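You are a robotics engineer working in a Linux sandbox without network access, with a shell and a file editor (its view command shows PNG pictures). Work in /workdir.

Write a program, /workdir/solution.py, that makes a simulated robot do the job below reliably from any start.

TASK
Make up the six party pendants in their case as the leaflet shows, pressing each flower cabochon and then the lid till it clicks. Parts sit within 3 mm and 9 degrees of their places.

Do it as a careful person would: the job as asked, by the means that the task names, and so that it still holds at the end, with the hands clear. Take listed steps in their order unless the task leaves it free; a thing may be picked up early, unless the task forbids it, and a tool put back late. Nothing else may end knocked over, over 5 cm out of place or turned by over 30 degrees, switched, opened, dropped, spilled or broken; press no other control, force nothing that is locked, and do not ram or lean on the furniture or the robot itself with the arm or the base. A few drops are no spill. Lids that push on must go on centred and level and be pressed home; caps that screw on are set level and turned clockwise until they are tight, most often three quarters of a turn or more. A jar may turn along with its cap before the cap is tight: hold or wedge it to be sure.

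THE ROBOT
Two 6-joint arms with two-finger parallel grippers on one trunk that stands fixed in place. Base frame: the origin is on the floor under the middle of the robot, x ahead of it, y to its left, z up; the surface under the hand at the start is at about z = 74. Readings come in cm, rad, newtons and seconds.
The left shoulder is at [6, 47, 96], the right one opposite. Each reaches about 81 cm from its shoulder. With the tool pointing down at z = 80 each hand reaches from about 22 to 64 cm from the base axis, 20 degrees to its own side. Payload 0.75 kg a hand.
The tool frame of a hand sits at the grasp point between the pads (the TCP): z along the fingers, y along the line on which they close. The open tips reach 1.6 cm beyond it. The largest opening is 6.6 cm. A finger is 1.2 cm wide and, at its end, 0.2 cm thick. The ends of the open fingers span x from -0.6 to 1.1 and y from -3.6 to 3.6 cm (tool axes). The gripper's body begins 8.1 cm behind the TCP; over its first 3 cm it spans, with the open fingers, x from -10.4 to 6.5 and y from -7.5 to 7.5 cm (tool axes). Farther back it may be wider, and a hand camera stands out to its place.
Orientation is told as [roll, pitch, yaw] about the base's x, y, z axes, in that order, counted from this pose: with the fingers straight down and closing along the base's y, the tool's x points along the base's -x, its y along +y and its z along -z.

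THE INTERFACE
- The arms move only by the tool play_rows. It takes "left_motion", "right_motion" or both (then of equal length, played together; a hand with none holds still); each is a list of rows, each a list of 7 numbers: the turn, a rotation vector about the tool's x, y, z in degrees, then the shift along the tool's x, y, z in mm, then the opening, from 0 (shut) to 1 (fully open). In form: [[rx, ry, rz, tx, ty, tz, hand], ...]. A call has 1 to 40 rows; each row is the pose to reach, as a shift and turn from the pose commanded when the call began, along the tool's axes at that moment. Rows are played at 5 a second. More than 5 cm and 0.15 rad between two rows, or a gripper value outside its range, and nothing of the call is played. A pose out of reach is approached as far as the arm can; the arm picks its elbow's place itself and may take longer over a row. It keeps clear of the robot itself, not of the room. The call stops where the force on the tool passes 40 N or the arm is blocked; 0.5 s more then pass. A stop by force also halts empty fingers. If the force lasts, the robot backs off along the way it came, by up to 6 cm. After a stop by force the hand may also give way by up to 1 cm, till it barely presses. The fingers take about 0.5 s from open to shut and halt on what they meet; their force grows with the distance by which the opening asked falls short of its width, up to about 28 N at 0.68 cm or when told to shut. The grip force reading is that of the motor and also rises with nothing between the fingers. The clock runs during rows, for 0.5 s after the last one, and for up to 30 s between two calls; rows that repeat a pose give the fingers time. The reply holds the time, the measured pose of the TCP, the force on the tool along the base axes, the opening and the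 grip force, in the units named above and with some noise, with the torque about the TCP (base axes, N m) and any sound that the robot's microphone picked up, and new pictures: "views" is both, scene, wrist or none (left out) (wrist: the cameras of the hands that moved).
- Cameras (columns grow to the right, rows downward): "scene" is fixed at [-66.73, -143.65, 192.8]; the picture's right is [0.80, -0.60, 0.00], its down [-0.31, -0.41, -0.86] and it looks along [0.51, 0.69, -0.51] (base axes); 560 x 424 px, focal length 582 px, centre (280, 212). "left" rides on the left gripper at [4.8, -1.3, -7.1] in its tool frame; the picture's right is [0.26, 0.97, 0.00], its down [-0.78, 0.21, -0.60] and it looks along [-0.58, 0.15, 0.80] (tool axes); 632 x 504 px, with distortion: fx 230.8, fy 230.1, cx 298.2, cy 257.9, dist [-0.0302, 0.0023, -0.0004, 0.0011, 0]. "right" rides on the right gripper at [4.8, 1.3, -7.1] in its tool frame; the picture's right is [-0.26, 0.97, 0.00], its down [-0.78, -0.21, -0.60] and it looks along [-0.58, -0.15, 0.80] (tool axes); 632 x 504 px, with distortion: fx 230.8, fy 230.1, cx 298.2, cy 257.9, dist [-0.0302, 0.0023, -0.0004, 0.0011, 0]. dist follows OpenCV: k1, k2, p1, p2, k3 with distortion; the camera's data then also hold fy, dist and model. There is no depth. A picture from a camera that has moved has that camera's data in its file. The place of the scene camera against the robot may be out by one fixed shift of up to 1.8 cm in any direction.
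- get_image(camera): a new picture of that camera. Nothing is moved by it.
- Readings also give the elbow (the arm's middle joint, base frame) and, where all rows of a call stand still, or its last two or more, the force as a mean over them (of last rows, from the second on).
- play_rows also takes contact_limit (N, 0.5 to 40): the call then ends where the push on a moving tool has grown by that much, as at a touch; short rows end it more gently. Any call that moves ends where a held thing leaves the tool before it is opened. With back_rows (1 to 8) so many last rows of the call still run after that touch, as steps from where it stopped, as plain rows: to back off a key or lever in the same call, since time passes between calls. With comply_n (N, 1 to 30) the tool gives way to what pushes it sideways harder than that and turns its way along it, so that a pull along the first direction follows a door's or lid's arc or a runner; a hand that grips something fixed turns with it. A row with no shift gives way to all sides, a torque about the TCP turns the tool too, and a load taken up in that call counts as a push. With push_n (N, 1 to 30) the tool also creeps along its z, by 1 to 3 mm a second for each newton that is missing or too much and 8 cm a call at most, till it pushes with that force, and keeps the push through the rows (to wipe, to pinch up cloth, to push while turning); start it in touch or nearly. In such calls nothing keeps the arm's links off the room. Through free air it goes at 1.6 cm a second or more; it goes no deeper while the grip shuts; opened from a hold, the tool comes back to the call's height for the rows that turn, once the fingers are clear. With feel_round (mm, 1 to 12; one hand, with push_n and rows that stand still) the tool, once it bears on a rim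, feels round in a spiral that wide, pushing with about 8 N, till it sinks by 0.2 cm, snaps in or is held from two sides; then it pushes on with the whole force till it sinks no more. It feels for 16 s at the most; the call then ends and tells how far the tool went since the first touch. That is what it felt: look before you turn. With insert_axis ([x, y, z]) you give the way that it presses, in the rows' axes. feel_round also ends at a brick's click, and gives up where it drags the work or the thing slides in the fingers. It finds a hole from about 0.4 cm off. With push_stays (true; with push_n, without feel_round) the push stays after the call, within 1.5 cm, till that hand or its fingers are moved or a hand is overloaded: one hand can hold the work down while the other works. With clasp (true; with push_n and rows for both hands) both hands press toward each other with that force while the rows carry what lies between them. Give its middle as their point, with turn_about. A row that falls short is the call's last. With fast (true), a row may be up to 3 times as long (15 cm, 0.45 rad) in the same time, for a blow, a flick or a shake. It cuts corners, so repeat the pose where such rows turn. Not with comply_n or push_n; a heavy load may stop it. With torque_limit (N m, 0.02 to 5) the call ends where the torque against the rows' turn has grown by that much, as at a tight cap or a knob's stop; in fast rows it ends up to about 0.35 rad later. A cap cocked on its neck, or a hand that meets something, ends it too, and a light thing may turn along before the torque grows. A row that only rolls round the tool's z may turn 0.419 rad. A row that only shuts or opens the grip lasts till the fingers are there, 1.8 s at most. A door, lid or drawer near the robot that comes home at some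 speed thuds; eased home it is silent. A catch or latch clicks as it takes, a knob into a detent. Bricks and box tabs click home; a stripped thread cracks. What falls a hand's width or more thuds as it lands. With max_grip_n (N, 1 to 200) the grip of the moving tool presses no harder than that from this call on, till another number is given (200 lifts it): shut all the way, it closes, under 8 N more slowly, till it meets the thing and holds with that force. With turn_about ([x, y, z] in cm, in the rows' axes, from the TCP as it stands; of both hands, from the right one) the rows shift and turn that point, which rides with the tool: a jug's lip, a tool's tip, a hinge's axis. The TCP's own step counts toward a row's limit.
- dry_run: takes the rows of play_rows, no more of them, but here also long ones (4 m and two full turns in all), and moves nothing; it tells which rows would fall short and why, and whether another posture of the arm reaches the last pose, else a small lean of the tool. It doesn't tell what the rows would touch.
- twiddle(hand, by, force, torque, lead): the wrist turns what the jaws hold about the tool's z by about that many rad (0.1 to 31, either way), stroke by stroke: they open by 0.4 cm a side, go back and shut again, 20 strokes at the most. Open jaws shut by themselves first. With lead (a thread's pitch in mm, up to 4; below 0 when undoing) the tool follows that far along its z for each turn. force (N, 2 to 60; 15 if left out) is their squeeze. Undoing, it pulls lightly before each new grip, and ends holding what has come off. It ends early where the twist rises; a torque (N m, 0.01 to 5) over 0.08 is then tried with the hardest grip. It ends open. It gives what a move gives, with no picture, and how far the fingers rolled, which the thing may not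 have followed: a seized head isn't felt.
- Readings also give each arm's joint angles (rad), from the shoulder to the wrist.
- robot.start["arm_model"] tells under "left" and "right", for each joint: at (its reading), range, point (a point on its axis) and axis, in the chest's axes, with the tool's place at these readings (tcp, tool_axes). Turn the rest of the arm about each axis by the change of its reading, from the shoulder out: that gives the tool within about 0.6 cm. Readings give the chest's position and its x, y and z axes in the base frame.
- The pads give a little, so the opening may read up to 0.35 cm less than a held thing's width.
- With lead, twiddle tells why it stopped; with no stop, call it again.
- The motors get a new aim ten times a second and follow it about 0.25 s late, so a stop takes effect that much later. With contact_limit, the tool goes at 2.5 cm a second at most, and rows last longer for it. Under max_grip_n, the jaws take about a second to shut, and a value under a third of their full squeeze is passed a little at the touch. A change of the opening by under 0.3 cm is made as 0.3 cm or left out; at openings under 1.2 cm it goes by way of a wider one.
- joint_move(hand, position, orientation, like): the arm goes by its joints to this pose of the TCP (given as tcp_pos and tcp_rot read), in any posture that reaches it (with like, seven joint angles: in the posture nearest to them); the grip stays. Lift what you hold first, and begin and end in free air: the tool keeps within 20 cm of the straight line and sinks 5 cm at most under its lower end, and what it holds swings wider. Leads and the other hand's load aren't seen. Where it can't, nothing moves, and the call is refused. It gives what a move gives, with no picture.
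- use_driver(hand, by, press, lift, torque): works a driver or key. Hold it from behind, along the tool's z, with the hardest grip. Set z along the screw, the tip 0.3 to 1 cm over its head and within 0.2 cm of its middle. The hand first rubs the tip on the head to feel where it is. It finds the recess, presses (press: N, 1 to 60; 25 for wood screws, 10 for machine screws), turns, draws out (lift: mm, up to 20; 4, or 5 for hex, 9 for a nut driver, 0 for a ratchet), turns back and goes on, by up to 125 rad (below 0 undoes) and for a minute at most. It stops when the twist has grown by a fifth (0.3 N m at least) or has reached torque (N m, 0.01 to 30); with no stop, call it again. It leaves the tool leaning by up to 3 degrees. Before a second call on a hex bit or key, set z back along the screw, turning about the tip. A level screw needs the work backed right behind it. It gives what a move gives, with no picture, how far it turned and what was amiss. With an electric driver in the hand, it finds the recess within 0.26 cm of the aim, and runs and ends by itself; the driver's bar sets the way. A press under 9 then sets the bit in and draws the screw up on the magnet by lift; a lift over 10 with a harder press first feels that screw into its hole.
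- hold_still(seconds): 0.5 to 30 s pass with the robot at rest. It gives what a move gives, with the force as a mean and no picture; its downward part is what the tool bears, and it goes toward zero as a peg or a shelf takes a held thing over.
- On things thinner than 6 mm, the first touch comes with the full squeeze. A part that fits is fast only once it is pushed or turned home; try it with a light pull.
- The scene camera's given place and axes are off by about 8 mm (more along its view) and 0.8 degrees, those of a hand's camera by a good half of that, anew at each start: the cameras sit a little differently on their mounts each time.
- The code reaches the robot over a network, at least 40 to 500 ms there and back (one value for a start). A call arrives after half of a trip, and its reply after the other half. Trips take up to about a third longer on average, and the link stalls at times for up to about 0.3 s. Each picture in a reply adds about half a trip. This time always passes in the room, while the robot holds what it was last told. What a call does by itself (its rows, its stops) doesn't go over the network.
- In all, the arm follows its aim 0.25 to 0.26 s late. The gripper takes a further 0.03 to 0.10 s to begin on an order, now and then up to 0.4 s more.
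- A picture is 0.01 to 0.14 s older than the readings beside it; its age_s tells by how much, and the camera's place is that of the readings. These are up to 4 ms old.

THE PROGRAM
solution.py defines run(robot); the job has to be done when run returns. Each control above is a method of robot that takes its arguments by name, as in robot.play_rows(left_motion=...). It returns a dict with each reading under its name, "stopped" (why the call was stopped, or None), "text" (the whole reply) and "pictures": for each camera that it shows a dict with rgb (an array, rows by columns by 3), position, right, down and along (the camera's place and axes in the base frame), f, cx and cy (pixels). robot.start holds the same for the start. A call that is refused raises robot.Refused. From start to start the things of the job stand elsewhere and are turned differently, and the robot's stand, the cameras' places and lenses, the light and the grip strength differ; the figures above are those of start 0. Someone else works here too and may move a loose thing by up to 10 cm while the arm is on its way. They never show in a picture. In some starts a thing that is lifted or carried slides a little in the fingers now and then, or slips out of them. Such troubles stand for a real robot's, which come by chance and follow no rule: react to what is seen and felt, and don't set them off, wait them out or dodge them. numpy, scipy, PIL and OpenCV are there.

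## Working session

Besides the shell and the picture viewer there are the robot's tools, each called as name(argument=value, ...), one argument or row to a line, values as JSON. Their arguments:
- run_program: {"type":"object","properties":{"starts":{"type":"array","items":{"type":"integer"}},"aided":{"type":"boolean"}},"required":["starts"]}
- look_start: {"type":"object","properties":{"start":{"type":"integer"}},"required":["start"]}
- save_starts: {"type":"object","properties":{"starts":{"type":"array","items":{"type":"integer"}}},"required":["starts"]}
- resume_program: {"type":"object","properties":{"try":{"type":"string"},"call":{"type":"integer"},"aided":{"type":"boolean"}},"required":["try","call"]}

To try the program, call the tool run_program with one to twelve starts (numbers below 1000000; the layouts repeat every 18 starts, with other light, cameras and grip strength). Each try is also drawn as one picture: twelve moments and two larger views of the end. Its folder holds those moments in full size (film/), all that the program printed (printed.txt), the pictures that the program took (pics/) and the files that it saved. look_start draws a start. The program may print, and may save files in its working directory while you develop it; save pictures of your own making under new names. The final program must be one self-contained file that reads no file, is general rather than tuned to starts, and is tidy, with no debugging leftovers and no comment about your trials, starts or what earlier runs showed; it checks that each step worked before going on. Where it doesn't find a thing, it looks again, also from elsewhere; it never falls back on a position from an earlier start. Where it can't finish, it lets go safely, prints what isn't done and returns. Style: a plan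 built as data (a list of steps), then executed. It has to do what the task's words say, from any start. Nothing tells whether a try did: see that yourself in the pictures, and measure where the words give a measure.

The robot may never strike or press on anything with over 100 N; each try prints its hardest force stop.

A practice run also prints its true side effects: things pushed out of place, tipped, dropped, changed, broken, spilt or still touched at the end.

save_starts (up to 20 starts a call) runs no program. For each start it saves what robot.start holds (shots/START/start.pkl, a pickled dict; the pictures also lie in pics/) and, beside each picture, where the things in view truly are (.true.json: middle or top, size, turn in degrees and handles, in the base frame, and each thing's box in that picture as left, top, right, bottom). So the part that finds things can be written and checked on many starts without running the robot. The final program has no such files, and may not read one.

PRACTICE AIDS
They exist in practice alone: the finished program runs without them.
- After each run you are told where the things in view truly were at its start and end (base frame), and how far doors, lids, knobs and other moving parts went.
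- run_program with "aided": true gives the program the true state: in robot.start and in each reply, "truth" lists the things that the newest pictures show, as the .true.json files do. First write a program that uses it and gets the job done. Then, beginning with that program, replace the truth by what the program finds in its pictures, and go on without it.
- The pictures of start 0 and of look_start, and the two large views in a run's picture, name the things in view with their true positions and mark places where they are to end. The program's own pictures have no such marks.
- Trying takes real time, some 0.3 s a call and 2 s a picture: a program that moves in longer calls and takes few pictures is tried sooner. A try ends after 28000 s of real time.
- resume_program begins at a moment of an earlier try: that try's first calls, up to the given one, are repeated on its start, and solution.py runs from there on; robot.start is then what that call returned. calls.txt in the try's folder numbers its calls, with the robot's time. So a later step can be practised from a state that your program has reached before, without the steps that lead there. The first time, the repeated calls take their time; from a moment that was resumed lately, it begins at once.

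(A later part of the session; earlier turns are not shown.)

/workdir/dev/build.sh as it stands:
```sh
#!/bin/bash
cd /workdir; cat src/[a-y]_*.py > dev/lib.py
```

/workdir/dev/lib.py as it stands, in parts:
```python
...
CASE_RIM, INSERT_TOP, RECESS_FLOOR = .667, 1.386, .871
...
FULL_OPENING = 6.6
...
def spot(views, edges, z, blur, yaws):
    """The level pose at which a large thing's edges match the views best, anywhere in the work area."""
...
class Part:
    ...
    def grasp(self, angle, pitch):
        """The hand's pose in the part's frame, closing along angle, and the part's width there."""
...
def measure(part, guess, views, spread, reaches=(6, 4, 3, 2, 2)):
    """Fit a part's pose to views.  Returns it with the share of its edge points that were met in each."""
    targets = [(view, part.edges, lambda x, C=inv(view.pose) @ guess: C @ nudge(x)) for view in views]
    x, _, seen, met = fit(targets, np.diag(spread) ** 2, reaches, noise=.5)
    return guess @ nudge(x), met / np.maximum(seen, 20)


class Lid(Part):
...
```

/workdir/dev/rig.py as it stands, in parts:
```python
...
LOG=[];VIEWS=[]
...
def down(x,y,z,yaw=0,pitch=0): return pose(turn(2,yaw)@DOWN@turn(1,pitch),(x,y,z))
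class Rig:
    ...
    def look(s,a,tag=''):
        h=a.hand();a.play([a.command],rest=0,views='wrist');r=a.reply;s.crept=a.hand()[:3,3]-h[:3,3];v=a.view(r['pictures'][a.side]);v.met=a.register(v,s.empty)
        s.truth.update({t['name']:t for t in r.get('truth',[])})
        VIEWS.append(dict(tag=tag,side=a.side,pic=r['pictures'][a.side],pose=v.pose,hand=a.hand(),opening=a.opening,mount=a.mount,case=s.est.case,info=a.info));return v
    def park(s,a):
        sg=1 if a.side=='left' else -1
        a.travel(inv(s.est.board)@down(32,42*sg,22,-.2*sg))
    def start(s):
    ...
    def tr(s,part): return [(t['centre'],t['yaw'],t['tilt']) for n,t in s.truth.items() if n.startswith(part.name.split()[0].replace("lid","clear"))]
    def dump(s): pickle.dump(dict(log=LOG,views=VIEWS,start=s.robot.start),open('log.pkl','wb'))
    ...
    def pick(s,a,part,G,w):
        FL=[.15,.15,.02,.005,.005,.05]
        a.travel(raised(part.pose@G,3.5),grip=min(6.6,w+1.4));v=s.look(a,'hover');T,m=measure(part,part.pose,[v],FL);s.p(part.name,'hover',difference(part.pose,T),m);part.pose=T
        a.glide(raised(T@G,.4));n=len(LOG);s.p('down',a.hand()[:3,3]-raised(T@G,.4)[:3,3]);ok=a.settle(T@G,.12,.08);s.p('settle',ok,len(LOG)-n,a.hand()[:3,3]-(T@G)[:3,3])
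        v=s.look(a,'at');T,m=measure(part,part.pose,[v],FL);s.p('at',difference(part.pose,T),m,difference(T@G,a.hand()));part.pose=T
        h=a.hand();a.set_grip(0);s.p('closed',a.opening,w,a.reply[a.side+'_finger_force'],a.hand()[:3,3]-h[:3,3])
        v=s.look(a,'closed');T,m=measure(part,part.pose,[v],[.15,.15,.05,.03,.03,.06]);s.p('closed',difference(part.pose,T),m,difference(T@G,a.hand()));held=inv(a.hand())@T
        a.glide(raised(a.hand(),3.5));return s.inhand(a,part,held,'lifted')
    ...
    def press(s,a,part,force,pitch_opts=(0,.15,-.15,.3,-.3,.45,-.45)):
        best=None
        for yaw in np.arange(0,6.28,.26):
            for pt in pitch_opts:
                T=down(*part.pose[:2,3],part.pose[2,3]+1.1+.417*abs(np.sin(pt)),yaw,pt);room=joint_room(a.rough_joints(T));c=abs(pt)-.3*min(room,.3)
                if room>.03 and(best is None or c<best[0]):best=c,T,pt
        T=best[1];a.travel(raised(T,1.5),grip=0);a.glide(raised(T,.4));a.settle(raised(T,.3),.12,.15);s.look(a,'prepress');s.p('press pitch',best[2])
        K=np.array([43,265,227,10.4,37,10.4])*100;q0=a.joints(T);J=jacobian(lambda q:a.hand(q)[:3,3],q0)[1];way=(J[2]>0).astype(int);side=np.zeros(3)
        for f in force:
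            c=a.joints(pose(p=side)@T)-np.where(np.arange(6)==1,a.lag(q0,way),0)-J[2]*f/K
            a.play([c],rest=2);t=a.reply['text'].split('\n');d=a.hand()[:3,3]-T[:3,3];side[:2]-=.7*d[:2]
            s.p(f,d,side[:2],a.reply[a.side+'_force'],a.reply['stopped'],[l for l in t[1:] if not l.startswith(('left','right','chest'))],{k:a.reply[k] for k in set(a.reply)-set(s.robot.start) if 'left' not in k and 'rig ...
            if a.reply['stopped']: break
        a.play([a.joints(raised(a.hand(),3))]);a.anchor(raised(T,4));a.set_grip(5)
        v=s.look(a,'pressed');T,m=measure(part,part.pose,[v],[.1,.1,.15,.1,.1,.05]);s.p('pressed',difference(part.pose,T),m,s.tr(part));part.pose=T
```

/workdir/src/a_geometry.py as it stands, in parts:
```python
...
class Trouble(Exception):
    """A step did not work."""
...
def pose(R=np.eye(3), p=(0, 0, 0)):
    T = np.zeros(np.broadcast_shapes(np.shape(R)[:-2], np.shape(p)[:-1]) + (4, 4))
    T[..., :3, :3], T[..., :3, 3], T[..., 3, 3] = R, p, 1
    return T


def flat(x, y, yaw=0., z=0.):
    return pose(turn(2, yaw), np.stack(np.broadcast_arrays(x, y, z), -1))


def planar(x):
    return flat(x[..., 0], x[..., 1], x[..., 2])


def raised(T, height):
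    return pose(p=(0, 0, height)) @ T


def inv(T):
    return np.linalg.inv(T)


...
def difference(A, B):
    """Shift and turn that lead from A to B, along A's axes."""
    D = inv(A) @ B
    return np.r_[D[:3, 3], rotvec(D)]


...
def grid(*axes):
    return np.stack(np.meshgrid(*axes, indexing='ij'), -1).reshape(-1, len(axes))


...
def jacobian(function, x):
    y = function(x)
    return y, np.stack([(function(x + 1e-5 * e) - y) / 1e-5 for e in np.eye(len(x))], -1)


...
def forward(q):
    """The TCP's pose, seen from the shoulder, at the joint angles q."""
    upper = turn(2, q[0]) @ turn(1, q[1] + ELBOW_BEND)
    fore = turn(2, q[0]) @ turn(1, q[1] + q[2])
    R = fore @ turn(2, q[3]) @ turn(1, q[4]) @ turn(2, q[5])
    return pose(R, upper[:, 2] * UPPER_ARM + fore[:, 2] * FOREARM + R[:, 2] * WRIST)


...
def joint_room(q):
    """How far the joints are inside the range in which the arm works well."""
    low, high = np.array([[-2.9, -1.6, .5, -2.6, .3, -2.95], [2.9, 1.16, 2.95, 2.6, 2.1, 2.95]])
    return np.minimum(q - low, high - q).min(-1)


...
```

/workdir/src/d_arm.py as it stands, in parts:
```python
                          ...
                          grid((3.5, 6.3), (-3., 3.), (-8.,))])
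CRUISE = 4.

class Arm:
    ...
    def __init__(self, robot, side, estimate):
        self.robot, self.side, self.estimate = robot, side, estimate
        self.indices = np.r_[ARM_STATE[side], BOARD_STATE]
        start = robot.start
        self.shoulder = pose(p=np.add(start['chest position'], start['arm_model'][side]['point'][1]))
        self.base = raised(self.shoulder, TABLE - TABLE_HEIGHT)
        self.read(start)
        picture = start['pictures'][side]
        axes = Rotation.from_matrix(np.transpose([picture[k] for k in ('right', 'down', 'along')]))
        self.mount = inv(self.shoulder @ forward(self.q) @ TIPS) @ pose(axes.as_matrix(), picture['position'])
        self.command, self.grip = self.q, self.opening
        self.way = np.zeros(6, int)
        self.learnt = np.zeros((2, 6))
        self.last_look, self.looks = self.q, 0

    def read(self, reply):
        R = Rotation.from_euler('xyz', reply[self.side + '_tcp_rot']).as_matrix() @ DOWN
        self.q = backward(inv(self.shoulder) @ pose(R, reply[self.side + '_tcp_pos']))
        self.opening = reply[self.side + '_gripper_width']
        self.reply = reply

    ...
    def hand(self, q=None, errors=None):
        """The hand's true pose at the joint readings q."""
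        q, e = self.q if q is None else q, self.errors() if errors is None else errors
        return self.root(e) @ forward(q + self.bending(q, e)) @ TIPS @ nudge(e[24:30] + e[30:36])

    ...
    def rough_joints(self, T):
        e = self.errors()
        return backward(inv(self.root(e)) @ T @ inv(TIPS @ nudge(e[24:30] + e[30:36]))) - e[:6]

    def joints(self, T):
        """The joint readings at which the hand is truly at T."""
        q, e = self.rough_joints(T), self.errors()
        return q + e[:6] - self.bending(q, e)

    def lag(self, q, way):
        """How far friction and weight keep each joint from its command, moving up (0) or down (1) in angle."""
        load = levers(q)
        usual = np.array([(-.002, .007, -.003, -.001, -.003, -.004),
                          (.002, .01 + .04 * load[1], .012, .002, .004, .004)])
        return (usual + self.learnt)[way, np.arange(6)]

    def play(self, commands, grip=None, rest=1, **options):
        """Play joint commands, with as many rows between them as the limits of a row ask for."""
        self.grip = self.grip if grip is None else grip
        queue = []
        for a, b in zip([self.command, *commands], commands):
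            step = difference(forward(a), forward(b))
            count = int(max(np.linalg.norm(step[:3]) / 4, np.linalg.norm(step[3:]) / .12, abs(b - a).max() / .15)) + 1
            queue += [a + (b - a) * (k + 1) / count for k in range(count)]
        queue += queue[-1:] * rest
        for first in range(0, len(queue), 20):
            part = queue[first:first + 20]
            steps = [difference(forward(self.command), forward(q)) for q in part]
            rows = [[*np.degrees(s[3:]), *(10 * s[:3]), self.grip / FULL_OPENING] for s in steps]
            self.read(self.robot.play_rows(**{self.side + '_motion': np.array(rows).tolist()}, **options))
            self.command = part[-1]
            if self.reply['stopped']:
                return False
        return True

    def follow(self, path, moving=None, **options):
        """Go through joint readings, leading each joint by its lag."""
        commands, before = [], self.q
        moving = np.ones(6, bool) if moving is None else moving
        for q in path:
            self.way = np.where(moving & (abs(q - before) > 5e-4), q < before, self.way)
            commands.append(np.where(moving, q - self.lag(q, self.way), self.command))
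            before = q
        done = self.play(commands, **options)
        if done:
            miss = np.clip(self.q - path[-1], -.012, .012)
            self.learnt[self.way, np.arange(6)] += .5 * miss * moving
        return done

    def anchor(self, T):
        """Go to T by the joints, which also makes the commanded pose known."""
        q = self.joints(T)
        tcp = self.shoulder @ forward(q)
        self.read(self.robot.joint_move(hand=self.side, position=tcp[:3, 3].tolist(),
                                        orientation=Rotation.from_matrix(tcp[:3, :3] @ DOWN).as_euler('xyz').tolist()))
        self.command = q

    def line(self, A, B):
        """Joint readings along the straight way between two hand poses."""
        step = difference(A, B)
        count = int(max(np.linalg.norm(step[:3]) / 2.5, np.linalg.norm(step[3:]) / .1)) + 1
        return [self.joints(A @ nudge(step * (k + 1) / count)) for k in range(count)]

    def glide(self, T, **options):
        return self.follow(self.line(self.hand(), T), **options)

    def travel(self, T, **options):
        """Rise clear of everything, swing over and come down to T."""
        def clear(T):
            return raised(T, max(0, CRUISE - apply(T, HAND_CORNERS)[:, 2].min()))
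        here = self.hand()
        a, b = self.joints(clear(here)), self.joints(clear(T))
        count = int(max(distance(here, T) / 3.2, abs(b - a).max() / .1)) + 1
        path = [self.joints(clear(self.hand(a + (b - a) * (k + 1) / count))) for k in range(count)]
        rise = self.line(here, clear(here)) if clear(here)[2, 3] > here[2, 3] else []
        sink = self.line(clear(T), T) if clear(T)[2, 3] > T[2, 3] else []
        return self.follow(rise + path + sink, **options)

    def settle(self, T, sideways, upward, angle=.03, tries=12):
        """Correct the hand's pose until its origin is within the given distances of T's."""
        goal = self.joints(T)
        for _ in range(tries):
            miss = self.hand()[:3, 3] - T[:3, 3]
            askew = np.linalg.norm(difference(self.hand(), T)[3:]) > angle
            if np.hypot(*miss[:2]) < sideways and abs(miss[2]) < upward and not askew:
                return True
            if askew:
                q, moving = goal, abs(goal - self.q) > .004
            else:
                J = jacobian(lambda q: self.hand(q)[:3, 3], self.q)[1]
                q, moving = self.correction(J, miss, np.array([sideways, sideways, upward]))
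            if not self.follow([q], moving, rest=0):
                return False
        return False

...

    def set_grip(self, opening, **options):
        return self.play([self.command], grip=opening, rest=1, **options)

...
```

```bash
cd /workdir; cat dev/mont.py; ls shots/0 shots/0/pics; python3 -c "
import json
t=json.load(open('shots/0/pics/000_scene.true.json'))
print(json.dumps(t)[:5000])"
```

```text
import sys,cv2,numpy as np
def mont(ims,out,cols=3,scale=1.0,labels=None):
    ims=[cv2.resize(i,None,fx=scale,fy=scale,interpolation=cv2.INTER_CUBIC if scale>1 else cv2.INTER_AREA) if scale!=1 else i.copy() for i in ims]
    h=max(i.shape[0] for i in ims); w=max(i.shape[1] for i in ims)
    rows=(len(ims)+cols-1)//cols
    M=np.zeros((rows*h,cols*w,3),np.uint8)
    for k,i in enumerate(ims):
        if labels: cv2.putText(i,str(labels[k]),(3,14),0,0.45,(0,0,255),1)
        M[k//cols*h:k//cols*h+i.shape[0],k%cols*w:k%cols*w+i.shape[1]]=i
    cv2.imwrite(out,M)
if __name__=='__main__':
    mont([cv2.imread(f) for f in sys.argv[4:]],sys.argv[1],int(sys.argv[2]),float(sys.argv[3]),[f.split('/')[-1] for f in sys.argv[4:]])
shots/0:
pics
start.pkl

shots/0/pics:
000_left.json
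000_left.png
000_left.true.json
000_right.json
000_right.png
000_right.true.json
000_scene.json
000_scene.png
000_scene.true.json
{"time_s": 0.0, "things": [{"name": "round pendant setting", "centre": [54.1, 37.0, 75.5], "size": [3.2, 3.8, 0.8], "yaw": 122.0, "tilt": 0, "foot_top_z": [75.1, 75.9], "box": [251, 184, 259, 189]}, {"name": "square pendant setting", "centre": [56.2, 11.7, 75.5], "size": [3.0, 3.6, 0.8], "yaw": 45.0, "tilt": 0, "foot_top_z": [75.1, 75.9], "box": [290, 207, 300, 213]}, {"name": "teardrop pendant setting", "centre": [26.8, 31.7, 74.4], "size": [2.9, 4.1, 0.8], "yaw": -157.0, "tilt": 0, "foot_top_z": [74.0, 74.8], "box": [200, 210, 210, 216]}, {"name": "hexagon pendant setting", "centre": [54.3, 25.7, 75.5], "size": [3.1, 4.0, 0.8], "yaw": 94.0, "tilt": 0, "foot_top_z": [75.1, 75.9], "box": [267, 194, 274, 200]}, {"name": "oval pendant setting", "centre": [27.5, 18.5, 75.1], "size": [2.7, 4.1, 0.8], "yaw": 72.0, "tilt": 25, "foot_top_z": [73.7, 76.4], "box": [219, 222, 229, 229]}, {"name": "triangle pendant setting", "centre": [46.7, 29.8, 75.5], "size": [3.6, 3.9, 0.8], "yaw": -78.0, "tilt": 0, "foot_top_z": [75.1, 75.9], "box": [244, 196, 253, 202]}, {"name": "red flower cabochon", "centre": [37.2, -28.0, 75.7], "size": [2.7, 2.7, 1.1], "yaw": 127.0, "tilt": 0, "foot_top_z": [75.1, 76.2], "box": [318, 272, 326, 279]}, {"name": "yellow flower cabochon", "centre": [43.5, -25.7, 75.7], "size": [2.5, 2.5, 1.1], "yaw": 31.0, "tilt": 0, "foot_top_z": [75.1, 76.2], "box": [328, 262, 336, 269]}, {"name": "blue flower cabochon", "centre": [59.1, -12.0, 75.3], "size": [2.4, 3.0, 1.1], "yaw": 71.0, "tilt": 41, "foot_top_z": [73.7, 77.0]}, {"name": "pink flower cabochon", "centre": [56.7, -23.1, 75.7], "size": [2.6, 2.9, 1.1], "yaw": 108.0, "tilt": 0, "foot_top_z":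 [75.1, 76.2], "box": [351, 246, 360, 252]}, {"name": "purple flower cabochon", "centre": [32.4, -29.8, 75.7], "size": [2.2, 3.0, 1.1], "yaw": 88.0, "tilt": 0, "foot_top_z": [75.1, 76.2], "box": [310, 280, 319, 286]}, {"name": "green flower cabochon", "centre": [30.3, 4.3, 75.7], "size": [3.1, 2.8, 1.1], "yaw": 89.0, "tilt": 0, "foot_top_z": [75.1, 76.2], "box": [248, 235, 256, 241]}, {"name": "clear pendant case lid", "centre": [36.0, 4.0, 76.2], "size": [35.0, 5.9, 2.2], "yaw": -90.0, "tilt": 0, "foot_top_z": [75.1, 77.3], "box": [232, 209, 299, 257]}, {"name": "long pendant case", "centre": [47.0, 4.0, 75.8], "size": [35.0, 5.9, 1.4], "yaw": -90.0, "tilt": 0, "foot_top_z": [75.1, 76.4], "box": [256, 203, 323, 249]}, {"name": "teal project board", "centre": [43.5, 4.0, 74.5], "size": [68.0, 30.0, 1.1], "yaw": -90.0, "tilt": 0, "foot_top_z": [74.0, 75.1], "box": [201, 185, 372, 291]}]}
```

View /workdir/start0/pics/000_scene.png

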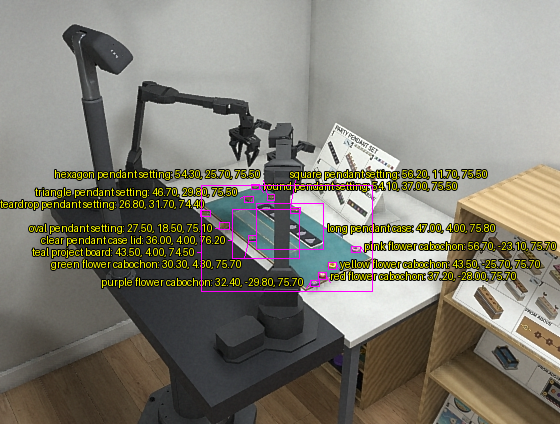

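View /workdir/start0/pics/000_left.png

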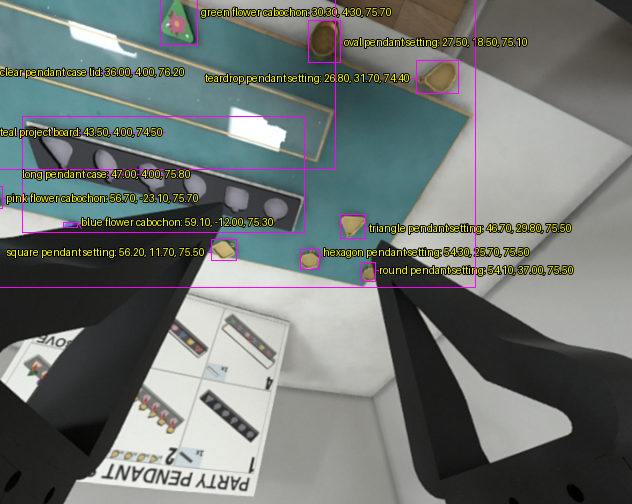

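```bash
cd /workdir; cat > dev/lay.py <<'E'
import json,glob,numpy as np
def layout(s):
    T={}
    for c in('scene','left','right'):
        for t in json.load(open(f'/workdir/shots/{s}/pics/000_{c}.true.json'))['things']: T[t['name']]=t
    return T
if __name__=='__main__':
  for s in range(18):
    T=layout(s);b=T['teal project board']['centre']
    print(s,'board',b[:2],'case',T['long pendant case']['centre'][:2],T['long pendant case']['yaw'],'lid',T['clear pendant case lid']['centre'],T['clear pendant case lid']['yaw'],T['clear pendant case lid']['tilt'],len(T))
    for kind in('setting','cabochon'):
        print('   ',' '.join(f"{n[:3]}({t['centre'][0]:.0f},{t['centre'][1]:.0f}"+(f",T{t['tilt']}" if t['tilt'] else ',t' if t['centre'][2]<75 else '')+')' for n,t in T.items() if kind in n))
E
python3 dev/lay.py
```

```text
0 board [43.5, 4.0] case [47.0, 4.0] -90.0 lid [36.0, 4.0, 76.2] -90.0 0 15
    rou(54,37) squ(56,12) tea(27,32,t) hex(54,26) ova(28,18,T25) tri(47,30)
    red(37,-28) yel(44,-26) blu(59,-12,T41) pin(57,-23) pur(32,-30) gre(30,4)
1 board [43.5, 4.0] case [47.0, 4.0] -90.0 lid [36.0, 4.0, 76.2] -90.0 0 16
    rou(34,29) squ(29,37) tea(29,12) hex(59,6,T32) ova(59,19,T38) tri(46,27)
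    red(49,-25) yel(31,-29) blu(27,-17,t) pin(55,-7) pur(35,-19) gre(27,-3,t)
2 board [43.5, 4.0] case [47.0, 4.0] -90.0 lid [36.0, 4.0, 76.2] -90.0 0 15
    rou(52,36) squ(29,12) tea(57,16) hex(55,7) ova(52,27) tri(57,39,T25)
    red(30,-26) yel(32,-19) blu(57,-10) pin(53,-3) pur(46,-30) gre(58,-16)
3 board [43.5, 4.0] case [47.0, 4.0] -90.0 lid [36.0, 4.0, 76.2] -90.0 0 15
    rou(59,15,T28) squ(37,38) tea(59,28,T28) hex(29,22) ova(28,16) tri(49,30)
    red(38,-35,t) yel(52,-30) blu(57,-7) pin(57,-15) pur(49,-20) gre(55,7)
4 board [43.5, 4.0] case [47.0, 4.0] -90.0 lid [36.0, 4.0, 76.2] -90.0 0 15
    rou(56,14) squ(33,25) tea(29,17) hex(45,36) ova(26,6,t) tri(52,34)
    red(32,-30) yel(31,-34,t) blu(29,-19) pin(55,-15) pur(45,-31,T36) gre(59,-25,T42)
5 board [48.5, 9.0] case [52.0, 9.0] -90.0 lid [41.0, 9.0, 76.2] -90.0 0 15
    rou(34,19) squ(34,40) tea(63,2) hex(34,9) ova(61,8) tri(62,19)
    red(57,-29,t) yel(35,-26,T42) blu(63,-23) pin(55,-13) pur(43,-22) gre(61,-8)
6 board [43.5, 4.0] case [47.0, 4.0] -90.0 lid [36.0, 4.0, 76.2] -90.0 0 15
    rou(29,19) squ(57,10) tea(29,-4) hex(49,32) ova(32,30) tri(56,19)
    red(47,-20) yel(41,-31,T32) blu(58,-6) pin(28,-10,T40) pur(46,-30) gre(53,-5)
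7 board [48.5, 4.0] case [52.0, 4.0] -90.0 lid [41.0, 4.0, 76.2] -90.0 0 15
    rou(53,36) squ(35,34) tea(60,18) hex(32,24,T25) ova(45,25) tri(61,27)
    red(46,-33,t) yel(54,-35,t) blu(34,-16) pin(60,-31,T25) pur(37,-35,t) gre(63,7)
8 board [43.5, 4.0] case [47.0, 4.0] -90.0 lid [37.4, -3.7, 76.2] -94.0 0 16
    rou(59,39,T22) squ(56,16) tea(48,30) hex(56,23) ova(29,40,t) tri(49,36)
    red(37,-34,t) yel(48,-29) blu(53,2) pin(53,8) pur(37,-27) gre(58,-24)
9 board [43.5, 9.0] case [47.0, 9.0] -90.0 lid [36.0, 9.0, 76.2] -90.0 0 15
    rou(48,41) squ(29,25) tea(37,31) hex(56,16) ova(28,37,T33) tri(56,25)
    red(45,-30,t) yel(53,-30,t) blu(58,-1) pin(58,-24) pur(35,-17) gre(28,4,T34)
10 board [48.5, 9.0] case [52.0, 9.0] -90.0 lid [41.0, 9.0, 76.2] -90.0 0 15
    rou(48,42) squ(34,30) tea(62,17) hex(61,29) ova(40,36) tri(53,32)
    red(37,-29,t) yel(36,-16) blu(51,-12) pin(33,12,T43) pur(51,-29,t) gre(65,-9,T34)
11 board [43.5, 4.0] case [47.0, 4.0] -90.0 lid [36.0, 4.0, 76.2] -90.0 0 15
    rou(55,21) squ(59,30,T32) tea(36,39,T21) hex(51,34) ova(28,2,T27) tri(60,17,T21)
    red(53,-35,t) yel(33,-25) blu(58,-24) pin(55,-17) pur(37,-27) gre(26,-16,t)
12 board [43.5, 4.0] case [47.0, 4.0] -90.0 lid [36.0, 4.0, 76.2] -90.0 0 15
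    rou(52,37) squ(57,12) tea(44,40,t) hex(57,4) ova(40,30) tri(28,26,T24)
    red(38,-35,t) yel(30,-29) blu(33,-19) pin(53,-12) pur(47,-34,t) gre(57,-25)
13 board [43.5, 4.0] case [47.0, 4.0] -90.0 lid [36.0, 4.0, 76.2] -90.0 0 15
    rou(58,29) squ(44,39,T28) tea(60,21,T25) hex(47,27) ova(39,32) tri(29,36)
    red(36,-30) yel(44,-29) blu(47,-19) pin(54,6) pur(32,-24) gre(59,-20)
14 board [43.5, 4.0] case [47.0, 4.0] -90.0 lid [36.0, 4.0, 76.2] -90.0 0 14
    rou(52,33) squ(27,12,T18) hex(42,39,T27) ova(32,30) tri(30,39,T31)
    red(52,-34,t) yel(52,-19) blu(53,13) pin(58,-18) pur(39,-27) gre(27,-28,T90)
15 board [43.5, 4.0] case [47.0, 4.0] -90.0 lid [36.0, 4.0, 76.2] -90.0 0 15
    rou(46,37) squ(38,35) tea(53,26) hex(56,9) ova(60,26,T23) tri(34,27)
    red(38,-34,t) yel(51,-34,t) blu(56,0) pin(28,-11,T53) pur(31,-19) gre(56,-8)
16 board [53.5, 4.0] case [57.0, 4.0] -90.0 lid [46.0, 4.0, 76.2] -90.0 0 14
    rou(38,18,T27) squ(65,20) tea(39,24) ova(46,33) tri(69,31,T45)
    red(59,-28) yel(40,-32,t) blu(60,-18) pin(39,-12) pur(50,-35,t) gre(70,-21,T28)
17 board [43.5, 4.0] case [47.0, 4.0] -90.0 lid [36.0, 4.0, 76.2] -90.0 0 15
    rou(54,34) squ(55,14) tea(38,34) hex(29,6) ova(27,32,T23) tri(58,24)
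    red(38,-26) yel(43,-22) blu(57,9) pin(56,-10) pur(32,-32,t) gre(59,-23,T46)
```

```bash
cd /workdir; ls runs/012_start2; tail -n 45 runs/012_start2/calls.txt | cut -c1-260; grep -rh -i "reach" runs/*/printed.txt runs/*/out.txt runs/*/calls.txt | cut -c1-400 | head -8
```

```text
calls.txt
film
film.png
log.pkl
out.txt
pics
printed.txt
solution.py
84 171.0 s play_rows
85 172.2 s play_rows
86 173.3 s play_rows
87 174.5 s play_rows
88 175.9 s play_rows
89 177.1 s play_rows
90 178.2 s play_rows
91 179.4 s play_rows
92 180.5 s play_rows
93 181.7 s play_rows
94 182.8 s play_rows
95 184.0 s play_rows
96 185.6 s play_rows
97 186.7 s play_rows
98 188.5 s play_rows
99 190.7 s play_rows
100 191.8 s play_rows
101 197.2 s play_rows
102 201.4 s play_rows
103 203.2 s play_rows
104 204.5 s play_rows
105 205.9 s play_rows
106 207.2 s play_rows
107 208.6 s play_rows
108 209.9 s play_rows
109 211.3 s play_rows
110 212.6 s play_rows
111 214.0 s play_rows
112 215.3 s play_rows
113 216.7 s play_rows
114 218.0 s play_rows
115 219.4 s play_rows
116 220.5 s play_rows
117 222.6 s play_rows
118 224.1 s play_rows
119 225.7 s play_rows
120 227.2 s play_rows
121 228.8 s play_rows
122 230.1 s play_rows
123 232.2 s play_rows
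124 233.7 s joint_move
125 235.4 s play_rows
126 236.6 s play_rows
127 241.8 s play_rows
128 244.6 s play_rows
22 [ 1.689  2.159 -0.846] [-17.6, -23.3, 20.1] None ['t: 429.8', 'stops so far: 1, the hardest at 40 N'] {'right hand out of reach, approached as far as the arm can', 'right_mean force', 'left_mean force', "right joints allow a turn about the tool's z of", 'stops so far'}
28 [ 1.704  2.17  -0.845] [-9.1, -12.4, 22.1] None ['t: 430.9', 'stops so far: 1, the hardest at 40 N'] {'right hand out of reach, approached as far as the arm can', "right joints allow a turn about the tool's z of", 'stops so far'}
```

```bash
cd /workdir; python3 -c "
import pickle,numpy as np
np.set_printoptions(precision=3,suppress=True,linewidth=200)
L=pickle.load(open('runs/012_start2/log.pkl','rb'))['log']
for l in L[15:50]: print(l['n'],l['goal'][:3],'c',l['c'][:3],'q-goal',l['q']-l['goal'],l['way'],l['stopped'] and l['stopped'][:30])
"
```

```text
13 [-0.999  0.88   1.016] c [-1.001  0.876  1.018] q-goal [ 0.001  0.004 -0.008  0.     0.003  0.002] [1 0 0 0 1 0] None
2 [-1.     0.925  1.038] c [-1.003  0.919  1.044] q-goal [-0.005  0.01  -0.009 -0.003  0.005 -0.006] [1 0 0 1 1 1] None
1 [-0.999  0.934  1.032] c [-0.997  0.919  1.042] q-goal [-0.003 -0.001  0.001 -0.    -0.003 -0.001] [0 0 0 1 1 1] None
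1 [-0.999  0.933  1.033] c [-0.996  0.919  1.042] q-goal [-0.002  0.002 -0.    -0.     0.001  0.002] [0 0 0 1 1 1] None
1 [-0.999  0.936  1.031] c [-0.994  0.919  1.014] q-goal [ 0.001 -0.002 -0.003 -0.    -0.009 -0.002] [0 0 1 1 1 1] None
1 [-0.998  0.934  1.035] c [-0.994  0.919  1.045] q-goal [-0.     0.001  0.015  0.001 -0.003 -0.   ] [0 0 0 1 1 1] None
1 [-0.998  0.935  1.034] c [-0.994  0.919  1.019] q-goal [ 0.    -0.     0.001 -0.002 -0.002 -0.   ] [0 0 1 1 1 1] None
1 [-0.998  0.935  1.035] c [-0.994  0.919  1.019] q-goal [ 0.    -0.    -0.009  0.001  0.006  0.001] [0 0 1 1 1 1] None
1 [-0.998  0.935  1.034] c [-0.994  0.919  1.038] q-goal [-0.     0.     0.004  0.    -0.004  0.001] [0 0 0 1 1 1] None
1 [-0.998  0.935  1.035] c [-0.994  0.919  1.019] q-goal [ 0.001  0.    -0.022 -0.001  0.017  0.001] [0 0 1 1 1 1] None
1 [-0.999  0.935  1.031] c [-0.999  0.919  1.033] q-goal [ 0.001 -0.    -0.008  0.    -0.009  0.001] [1 0 0 1 1 1] None
1 [-0.998  0.935  1.033] c [-0.999  0.919  1.039] q-goal [-0.    -0.     0.002  0.001  0.001 -0.001] [1 0 0 1 1 1] None
2 [-0.997  0.879  1.019] c [-0.999  0.832  1.01 ] q-goal [-0.002  0.008 -0.002 -0.002  0.006  0.003] [1 1 1 1 0 0] None
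10 [-0.848  1.301  0.204] c [-0.845  1.291  0.196] q-goal [ 0.002 -0.057  0.12   0.002 -0.073 -0.005] [0 0 1 0 1 0] None
1 [-0.848  1.32   0.2  ] c [-0.848  1.316  0.186] q-goal [ 0.001 -0.086  0.19   0.001 -0.101 -0.005] [1 0 1 1 0 0] None
1 [-0.85   1.299  0.245] c [-0.85   1.301  0.224] q-goal [ 0.002 -0.064  0.143 -0.004  0.007 -0.003] [1 0 1 1 0 0] None
1 [-0.847  1.304  0.233] c [-0.85   1.312  0.207] q-goal [-0.    -0.065  0.146 -0.001  0.007  0.   ] [1 0 1 1 0 0] None
1 [-0.848  1.311  0.22 ] c [-0.85   1.325  0.188] q-goal [-0.002 -0.073  0.162  0.001 -0.007 -0.002] [1 0 1 1 0 0] None
1 [-0.848  1.305  0.232] c [-0.845  1.325  0.193] q-goal [-0.002 -0.076  0.169  0.    -0.012 -0.001] [0 0 1 1 0 0] None
1 [-0.848  1.295  0.253] c [-0.844  1.32   0.209] q-goal [-0.003 -0.075  0.167  0.002 -0.012 -0.002] [0 0 1 1 0 0] None
1 [-0.849  1.284  0.275] c [-0.844  1.316  0.225] q-goal [-0.002 -0.068  0.152 -0.001  0.001  0.002] [0 0 1 1 0 0] None
1 [-0.848  1.284  0.275] c [-0.842  1.322  0.219] q-goal [-0.002 -0.061  0.137 -0.     0.01   0.001] [0 0 1 1 0 0] None
1 [-0.848  1.293  0.257] c [-0.841  1.336  0.195] q-goal [-0.002 -0.067  0.151  0.     0.002  0.   ] [0 0 1 1 0 0] None
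1 [-0.848  1.294  0.254] c [-0.84   1.344  0.185] q-goal [-0.002 -0.081  0.18  -0.    -0.019 -0.005] [0 0 1 1 0 0] None
1 [-0.848  1.278  0.287] c [-0.839  1.334  0.212] q-goal [-0.003 -0.075  0.166  0.001 -0.013 -0.002] [0 0 1 1 0 0] None
1 [-0.849  1.267  0.308] c [-0.838  1.329  0.228] q-goal [-0.002 -0.058  0.132 -0.     0.01   0.004] [0 0 1 1 0 0] None
1 [-0.848  1.276  0.292] c [-0.837  1.343  0.205] q-goal [-0.002 -0.066  0.149  0.     0.     0.   ] [0 0 1 1 0 0] None
1 [-0.848  1.276  0.292] c [-0.836  1.349  0.199] q-goal [-0.002 -0.067  0.151  0.    -0.001 -0.   ] [0 0 1 1 0 0] None
1 [-0.849  1.275  0.294] c [-0.835  1.354  0.195] q-goal [-0.002 -0.058  0.134  0.     0.009 -0.   ] [0 0 1 1 0 0] None
1 [-0.849  1.283  0.277] c [-0.835  1.368  0.173] q-goal [-0.002 -0.074  0.166  0.001 -0.012 -0.001] [0 0 1 1 0 0] None
1 [-0.849  1.272  0.298] c [-0.834  1.364  0.188] q-goal [-0.001 -0.075  0.168 -0.001 -0.016 -0.001] [0 0 1 1 0 0] None
1 [-0.849  1.259  0.324] c [-0.833  1.357  0.208] q-goal [-0.001 -0.06   0.138 -0.002  0.003  0.001] [0 0 1 1 0 0] None
1 [-0.848  1.262  0.319] c [-0.833  1.365  0.197] q-goal [-0.001 -0.062  0.143  0.    -0.001  0.   ] [0 0 1 1 0 0] None
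1 [-0.849  1.261  0.32 ] c [-0.833  1.371  0.192] q-goal [-0.    -0.064  0.146  0.002 -0.003 -0.001] [0 0 1 1 0 0] None
1 [-0.85   1.259  0.325] c [-0.833  1.375  0.191] q-goal [ 0.    -0.072  0.162 -0.001 -0.015 -0.001] [0 0 1 1 0 0] None
```

```bash
cd /workdir; python3 - <<'E'
import sys;sys.path.insert(0,'dev')
from lay import *
for s in(1,8):
    print([ (n,t['centre'],t['size']) for n,t in layout(s).items() if 'setting' not in n and 'cabochon' not in n])
print(layout(14)['green flower cabochon'])
import itertools
for s in range(18):
    P=[t['centre'][:2] for n,t in layout(s).items() if 'setting' in n or 'cabochon' in n]
    print(s,round(min(np.hypot(a[0]-b[0],a[1]-b[1]) for a,b in itertools.combinations(P,2)),1),end='; ')
import pickle
d=pickle.load(open('shots/0/start.pkl','rb'));print(d.keys())
E
python3 dev/mont.py pics/a.png 2 1 shots/16/pics/000_scene.png shots/14/pics/000_right.png shots/16/pics/000_left.png shots/16/pics/000_right.png
```

```text
[('clear pendant case lid', [36.0, 4.0, 76.2], [35.0, 5.9, 2.2]), ('teal project board', [43.5, 4.0, 74.5], [68.0, 30.0, 1.1]), ('long pendant case', [47.0, 4.0, 75.8], [35.0, 5.9, 1.4]), ('pendant set leaflet', [78.1, 10.8, 87.3], [42.0, 19.3, 26.5])]
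[('clear pendant case lid', [37.4, -3.7, 76.2], [35.0, 5.9, 2.2]), ('teal project board', [43.5, 4.0, 74.5], [68.0, 30.0, 1.1]), ('long pendant case', [47.0, 4.0, 75.8], [35.0, 5.9, 1.4]), ('pendant set leaflet', [77.4, -9.0, 87.3], [42.0, 19.3, 26.5])]
{'name': 'green flower cabochon', 'centre': [27.2, -28.5, 74.9], 'size': [3.1, 2.8, 1.1], 'yaw': 81.0, 'tilt': 90, 'foot_top_z': [72.8, 77.0], 'box': [124, 100, 154, 116]}
0 5.1; 1 8.7; 2 5.9; 3 6.5; 4 4.9; 5 5.9; 6 5.1; 7 7.8; 8 6.0; 9 7.5; 10 8.1; 11 5.0; 12 8.3; 13 7.2; 14 5.9; 15 6.5; 16 6.6; 17 5.8; dict_keys(['stopped', 'text', 't', 'left_tcp_pos', 'left_tcp_rot', 'left_force', 'left_torque', 'left_gripper_width', 'left_finger_force', 'left_joint angles', 'left_elbow', 'right_tcp_pos', 'right_tcp_rot', 'right_force', 'right_torque', 'right_gripper_width', 'right_finger_force', 'right_joint angles', 'right_elbow', 'chest position', 'chest axes', 'pictures', 'arm_model'])
```

View /workdir/pics/a.png

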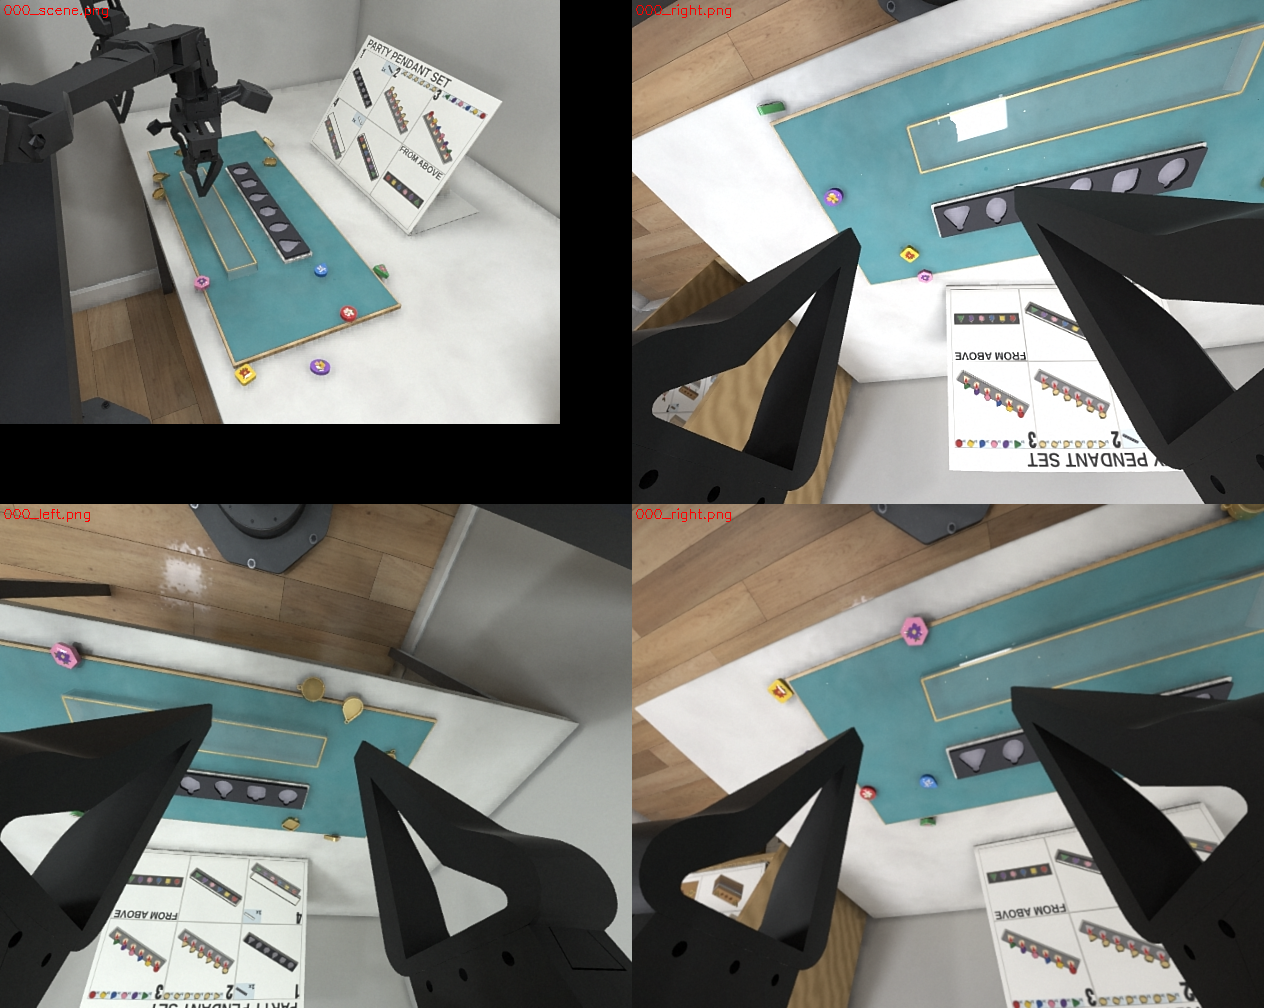

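```bash
cd /workdir; grep -h "crept\|^open\|^settle" runs/010_start2/out.txt runs/011_start2/out.txt | cut -c1-150 | head -50; cat dev/t5.py
```

```text
settle True 1 [-0.066  0.044 -0.049]
settle True 18 [-0.018 -0.033 -0.004  0.004 -0.006  0.01 ]
settled [ 0.011 -0.001 -0.006 -0.     0.009 -0.008] [1.] 2.99 (np.False_, 0, array([ 31, 367]), array([ 26, 316]))
crept [-0.   -0.    0.02] before release [ 0.001 -0.036  0.634  0.004  0.004  0.002]
open [0. 0. 0.] 0
settle True 2 [-0.087 -0.001  0.042]
settle True 13 [ 0.015 -0.034  0.018 -0.007  0.005  0.008]
settled [ 0.     0.005 -0.004  0.007  0.007  0.004] [1.] 2.48 (np.False_, 0, array([ 41, 122]), array([ 33, 112]))
crept [ 0.02 -0.02  0.  ] before release [ 0.026 -0.027  0.619  0.001  0.012  0.012]
open [-0.012 -0.001 -0.051] 0
settle True 0 [ 0.047  0.056 -0.063]
settle False 30 [ 0.022 -0.034 -0.196  0.     0.013 -0.   ]
settled [-0.003  0.003 -0.002  0.001  0.003 -0.002] [0.917] 2.75 (np.False_, 0, array([ 24, 264]), array([ 19, 239]))
crept [0. 0. 0.] before release [-0.004 -0.027  0.409  0.001  0.015 -0.003]
open [ 0.006 -0.001  0.22 ] 0
settle False 12 [-0.12  -0.089  0.097]
settle True 1 [ 0.022 -0.022  0.001 -0.011  0.003  0.026]
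settled [ 0.007 -0.026 -0.059 -0.015 -0.031 -0.003] [0.977] 2.24 (np.False_, 0, array([  2, 212]), array([  2, 207]))
crept [-0.    0.01 -0.  ] before release [ 0.007 -0.049  0.561 -0.026 -0.027  0.024]
open [0.041 0.106 0.048] 0
settle True 1 [-0.039  0.059  0.038]
settle True 15 [ 0.019 -0.053 -0.012 -0.     0.002  0.007]
settled [ 0.004  0.004 -0.003 -0.002  0.005 -0.002] [1.] 2.99 (np.False_, 0, array([ 31, 367]), array([ 26, 321]))
crept [0. 0. 0.] before release [ 0.029 -0.065  0.625 -0.002  0.007  0.003]
open [ 0.025 -0.095  0.04 ] 0
settle False 12 [ 0.083  0.067 -0.147]
settle True 20 [ 0.035 -0.027  0.022  0.004  0.001 -0.012]
settled [-0.005  0.009 -0.003 -0.012 -0.003 -0.   ] [0.974] 2.48 (np.False_, 0, array([ 39, 119]), array([ 32, 109]))
crept [-0.    0.01  0.  ] before release [ 0.019  0.002  0.549 -0.008 -0.002 -0.012]
open [0.079 0.094 0.032] 0
import sys,pickle
sys.path.insert(0,'/workdir/dev')
from lib import *
np.set_printoptions(precision=0,suppress=True,linewidth=170)
L=pickle.load(open(f'runs/{sys.argv[1]}/log.pkl','rb'))['log']
for k,e in list(enumerate(L))[int(sys.argv[2]):int(sys.argv[3])]:
    f=lambda q:forward(q)[:3,3]*10
    print(k,e['n'],'%.2f'%e['q'][2],'want',(e['goal']-e['q0'])*1e3,'dc',(e['c']-e['c0'])[:3]*1e3,'got',(e['q']-e['q0'])*1e3,'lag',(e['q']-e['c'])[:3]*1e3,'mm',f(e['q'])-f(e['goal']),(e['stopped'] or '')[:30])
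```

```bash
cd /workdir; python3 - <<'E'
import re
p='src/d_arm.py';s=open(p).read()
a=s.index("    def play(self");b=s.index("    def anchor")
s=s[:a]+'''    def play(self, commands, grip=None, rest=1, **options):
        """Play joint commands, with as many rows between them as the limits of a row ask for."""
        self.grip = self.grip if grip is None else grip
        queue = []
        for a, b in zip([self.command, *commands], commands):
            step = difference(forward(a), forward(b))
            count = int(max(np.linalg.norm(step[:3]) / 4, np.linalg.norm(step[3:]) / .12, abs(b - a).max() / .15)) + 1
            queue += [a + (b - a) * (k + 1) / count for k in range(count)]
        queue += queue[-1:] * rest
        for first in range(0, len(queue), 20):
            part = queue[first:first + 20]
            steps = [difference(forward(self.command), forward(q)) for q in part]
            rows = [[*np.degrees(s[3:]), *(10 * s[:3]), self.grip / FULL_OPENING] for s in steps]
            self.read(self.robot.play_rows(**{self.side + '_motion': np.array(rows).tolist()}, **options))
            self.command = part[-1]
            if self.reply['stopped'] or 'out of reach' in self.reply['text']:
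                self.command, self.adrift = self.q, True
                raise Trouble(f'the {self.side} arm was held up ({self.reply["stopped"] or "out of reach"})')

    def follow(self, path, moving=None, **options):
        """Go through joint readings, leading each joint by its lag."""
        if min(q[2] for q in path) < STRAIGHT_ELBOW:
            raise Trouble(f'the {self.side} arm cannot reach that far')
        commands, before = [], self.q
        moving = np.ones(6, bool) if moving is None else moving
        for q in path:
            self.way = np.where(moving & (abs(q - before) > 5e-4), q < before, self.way)
            commands.append(np.where(moving, q - self.lag(q, self.way), self.command))
            before = q
        self.play(commands, **options)
        self.learnt[self.way, np.arange(6)] += .4 * np.clip(self.q - path[-1], -.01, .01) * moving
        self.learnt = np.clip(self.learnt, -.018, .018)

'''+s[b:]
s=s.replace("        self.command = q\n","        self.command, self.adrift = q, False\n")
s=s.replace("        self.command, self.grip = self.q, self.opening\n","        self.command, self.adrift, self.grip = self.q, True, self.opening\n")
s=s.replace("CRUISE = 4.","CRUISE, STRAIGHT_ELBOW = 4., .45\nJOINT_SCATTER = np.array([.001, .003, .003, .003, .003, .003])")
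a=s.index("    def settle(self");b=s.index("    def set_grip")
s=s[:a]+'''    def settle(self, goal, held, tolerance, tries=20):
        """Correct the joints until the frame held in the hand is within a tolerance along and about goal's axes."""
        for attempt in range(tries + 1):
            miss, J = jacobian(lambda q: difference(goal, self.hand(q) @ held) / tolerance, self.q)
            if np.linalg.norm(miss) < 1 + .6 * attempt / tries:
                return True
            if attempt < tries:
                moving, step = min(((moving, np.linalg.lstsq(J * moving, -miss, rcond=None)[0]) for moving in JOINT_SETS),
                                   key=lambda way: np.sum((J @ way[1] + miss) ** 2) + np.sum((J * way[0] * JOINT_SCATTER) ** 2)
                                   + np.sum((way[1] / .1) ** 2))
                self.follow([self.q + step], moving, rest=0)
        return False

'''+s[b:]
s=s.replace("JOINT_SCATTER = ","JOINT_SETS = grid(*[(False, True)] * 6)[1:]\nJOINT_SCATTER = ",1)
s=s.replace("        return self.follow(self.line(self.hand(), T), **options)","        self.follow(self.line(self.hand(), T), **options)").replace("        return self.follow(rise + path + sink, **options)","        self.follow(rise + path + sink, **options)").replace("        return self.play([self.command], grip=opening","        self.play([self.command], grip=opening")
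open(p,'w').write(s)
p='src/a_geometry.py';s=open(p).read()
s=s.replace("[[-2.9, -1.6, .5, -2.6, .3, -2.95], [2.9, 1.16,","[[-2.9, -1.6, .68, -2.6, .3, -2.95], [2.9, 1.2,")
open(p,'w').write(s)
p='dev/rig.py';s=open(p).read()
s=s.replace("a.settle(T@G,.12,.08)","a.settle(T,inv(G),np.array([.2,.15,.12,.05,.05,.05]))").replace("a.settle(raised(T,.3),.12,.15)","a.settle(raised(T,.3),np.eye(4),np.array([.15,.15,.2,.1,.1,.1]))")
open(p,'w').write(s)
E
dev/build.sh
cat > solution.py <<'E'
import sys
sys.path.insert(0,'/workdir/dev')
from rig import *
def run(robot):
  r=Rig(robot)
  try:
    r.start();L,R=r.arms['left'],r.arms['right'];a=L
    p=Lid();a.travel(down(0,10,24,0,.2));v=r.look(a,'survey');x=spot([v],p.edges,2.26,.25,np.arange(-1.5,1.51,.03));r.p(x)
    p.pose,m=measure(p,planar(x),[v],[.4,.4,.02,.002,.002,.04]);r.p(p.pose[:3,3],m)
    goal=raised(r.est.case,CASE_RIM)
    G,w=p.grasp(0,0);best=None
    for ang in(0,np.pi):
      for pt in(0,.15,-.15,.3,-.3,.45,-.45):
        G,w=p.grasp(ang,pt);G=flat(0,1)@G
        if min(joint_room(a.rough_joints(T@G)) for T in(p.pose,goal))>.02 and(best is None or abs(pt)<best[0]):best=abs(pt),G,ang,pt
    G=best[1];r.p(best)
    held=r.pick(a,p,G,w)
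    a.travel(raised(goal,2.5)@inv(held));
    E=None
    for yaw in np.arange(0,6.28,.26):
      T=goal@down(0,-19,7,yaw,.3)
      if joint_room(R.joints(T))>0: r.p('aid',yaw,joint_room(R.joints(T)))
    R.travel(goal@down(-2,-20,9,0,.4))
    for gap,tol in((2.5,.3),(1.2,.12),(.9,.06),(.9,.06)):
      goal=raised(r.est.case,CASE_RIM);n=len(LOG)
      ok=a.settle(raised(goal,gap),held,np.array([tol,tol,.12,.008,.03,tol/14]),25);r.p('settle',ok,len(LOG)-n,difference(goal,a.hand()@held))
      vs=[r.look(a,'lidL'),r.look(R,'lidR')];goal=raised(r.est.case,CASE_RIM)
      T,m=measure(p,a.hand()@held,vs,[.1,.3,.1,.02,.03,.02]);held=inv(a.hand())@T;r.p('seen',difference(goal,T),m,a.info,R.info,r.tr(p))
    a.set_grip(6.6);r.p(a.reply.get('heard'));a.glide(raised(a.hand(),5))
    vs=[r.look(a,'relL'),r.look(R,'relR')];goal=raised(r.est.case,CASE_RIM)
    T,m=measure(p,goal,vs,[.2,.2,.4,.03,.05,.02]);r.p('released',difference(goal,T),m,r.tr(p));r.park(R)
    p.pose=raised(T,2.26-1.1)
    r.press(a,p,range(0,30,3));r.p('lid',r.tr(p));r.park(a)
  finally: r.dump()
E
```

```text
(no output)
```

run_program(
  starts=[2],
  aided=true,
)

```text
start 2: the program ran to its end; ended at 230 s after 118 calls; force stops 0; side effects: none; picture: runs/013_start2/film.png
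truly, at the start (base frame, cm): round pendant setting middle [51.5, 35.9, 75.5], turned -139.0 degrees; square pendant setting middle [28.9, 11.9, 75.5], turned 122.0 degrees; teardrop pendant setting middle [56.8, 16.2, 75.5], turned -136.0 degrees; hexagon pendant setting middle [55.0, 7.0, 75.5], turned -122.0 degrees; oval pendant setting middle [51.7, 27.1, 75.5], turned -125.0 degrees; triangle pendant setting middle [57.2, 39.1, 75.0], turned 3.0 degrees; red flower cabochon middle [30.4, -26.3, 75.7], turned -175.0 degrees; yellow flower cabochon middle [32.0, -19.4, 75.7], turned 139.0 degrees; blue flower cabochon middle [57.0, -10.3, 75.7], turned -105.0 degrees; pink flower cabochon middle [52.8, -3.2, 75.7], turned -99.0 degrees; purple flower cabochon middle [45.6, -29.9, 75.7], turned 55.0 degrees; green flower cabochon middle [57.6, -16.2, 75.7], turned -77.0 degrees; clear pendant case lid middle [36.0, 4.0, 76.2], turned -90.0 degrees; teal project board middle [43.5, 4.0, 74.5], turned -90.0 degrees; long pendant case middle [47.0, 4.0, 75.8], turned -90.0 degrees
truly, at the end (base frame, cm): round pendant setting middle [51.5, 35.9, 75.5], turned -139.0 degrees; square pendant setting middle [28.9, 11.9, 75.5], turned 122.0 degrees; teardrop pendant setting middle [56.8, 16.2, 75.5], turned -136.0 degrees; hexagon pendant setting middle [55.0, 7.0, 75.5], turned -122.0 degrees; oval pendant setting middle [51.7, 27.1, 75.5], turned -125.0 degrees; triangle pendant setting middle [57.2, 39.1, 75.0], turned 3.0 degrees; red flower cabochon middle [30.4, -26.3, 75.7], turned -175.0 degrees; yellow flower cabochon middle [32.0, -19.4, 75.7], turned 139.0 degrees; blue flower cabochon middle [57.0, -10.3, 75.7], turned -104.0 degrees; pink flower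 cabochon middle [52.8, -3.2, 75.7], turned -99.0 degrees; purple flower cabochon middle [45.6, -29.9, 75.7], turned 55.0 degrees; green flower cabochon middle [57.6, -16.2, 75.7], turned -77.0 degrees; clear pendant case lid middle [46.8, 4.2, 76.8], turned -90.0 degrees
```

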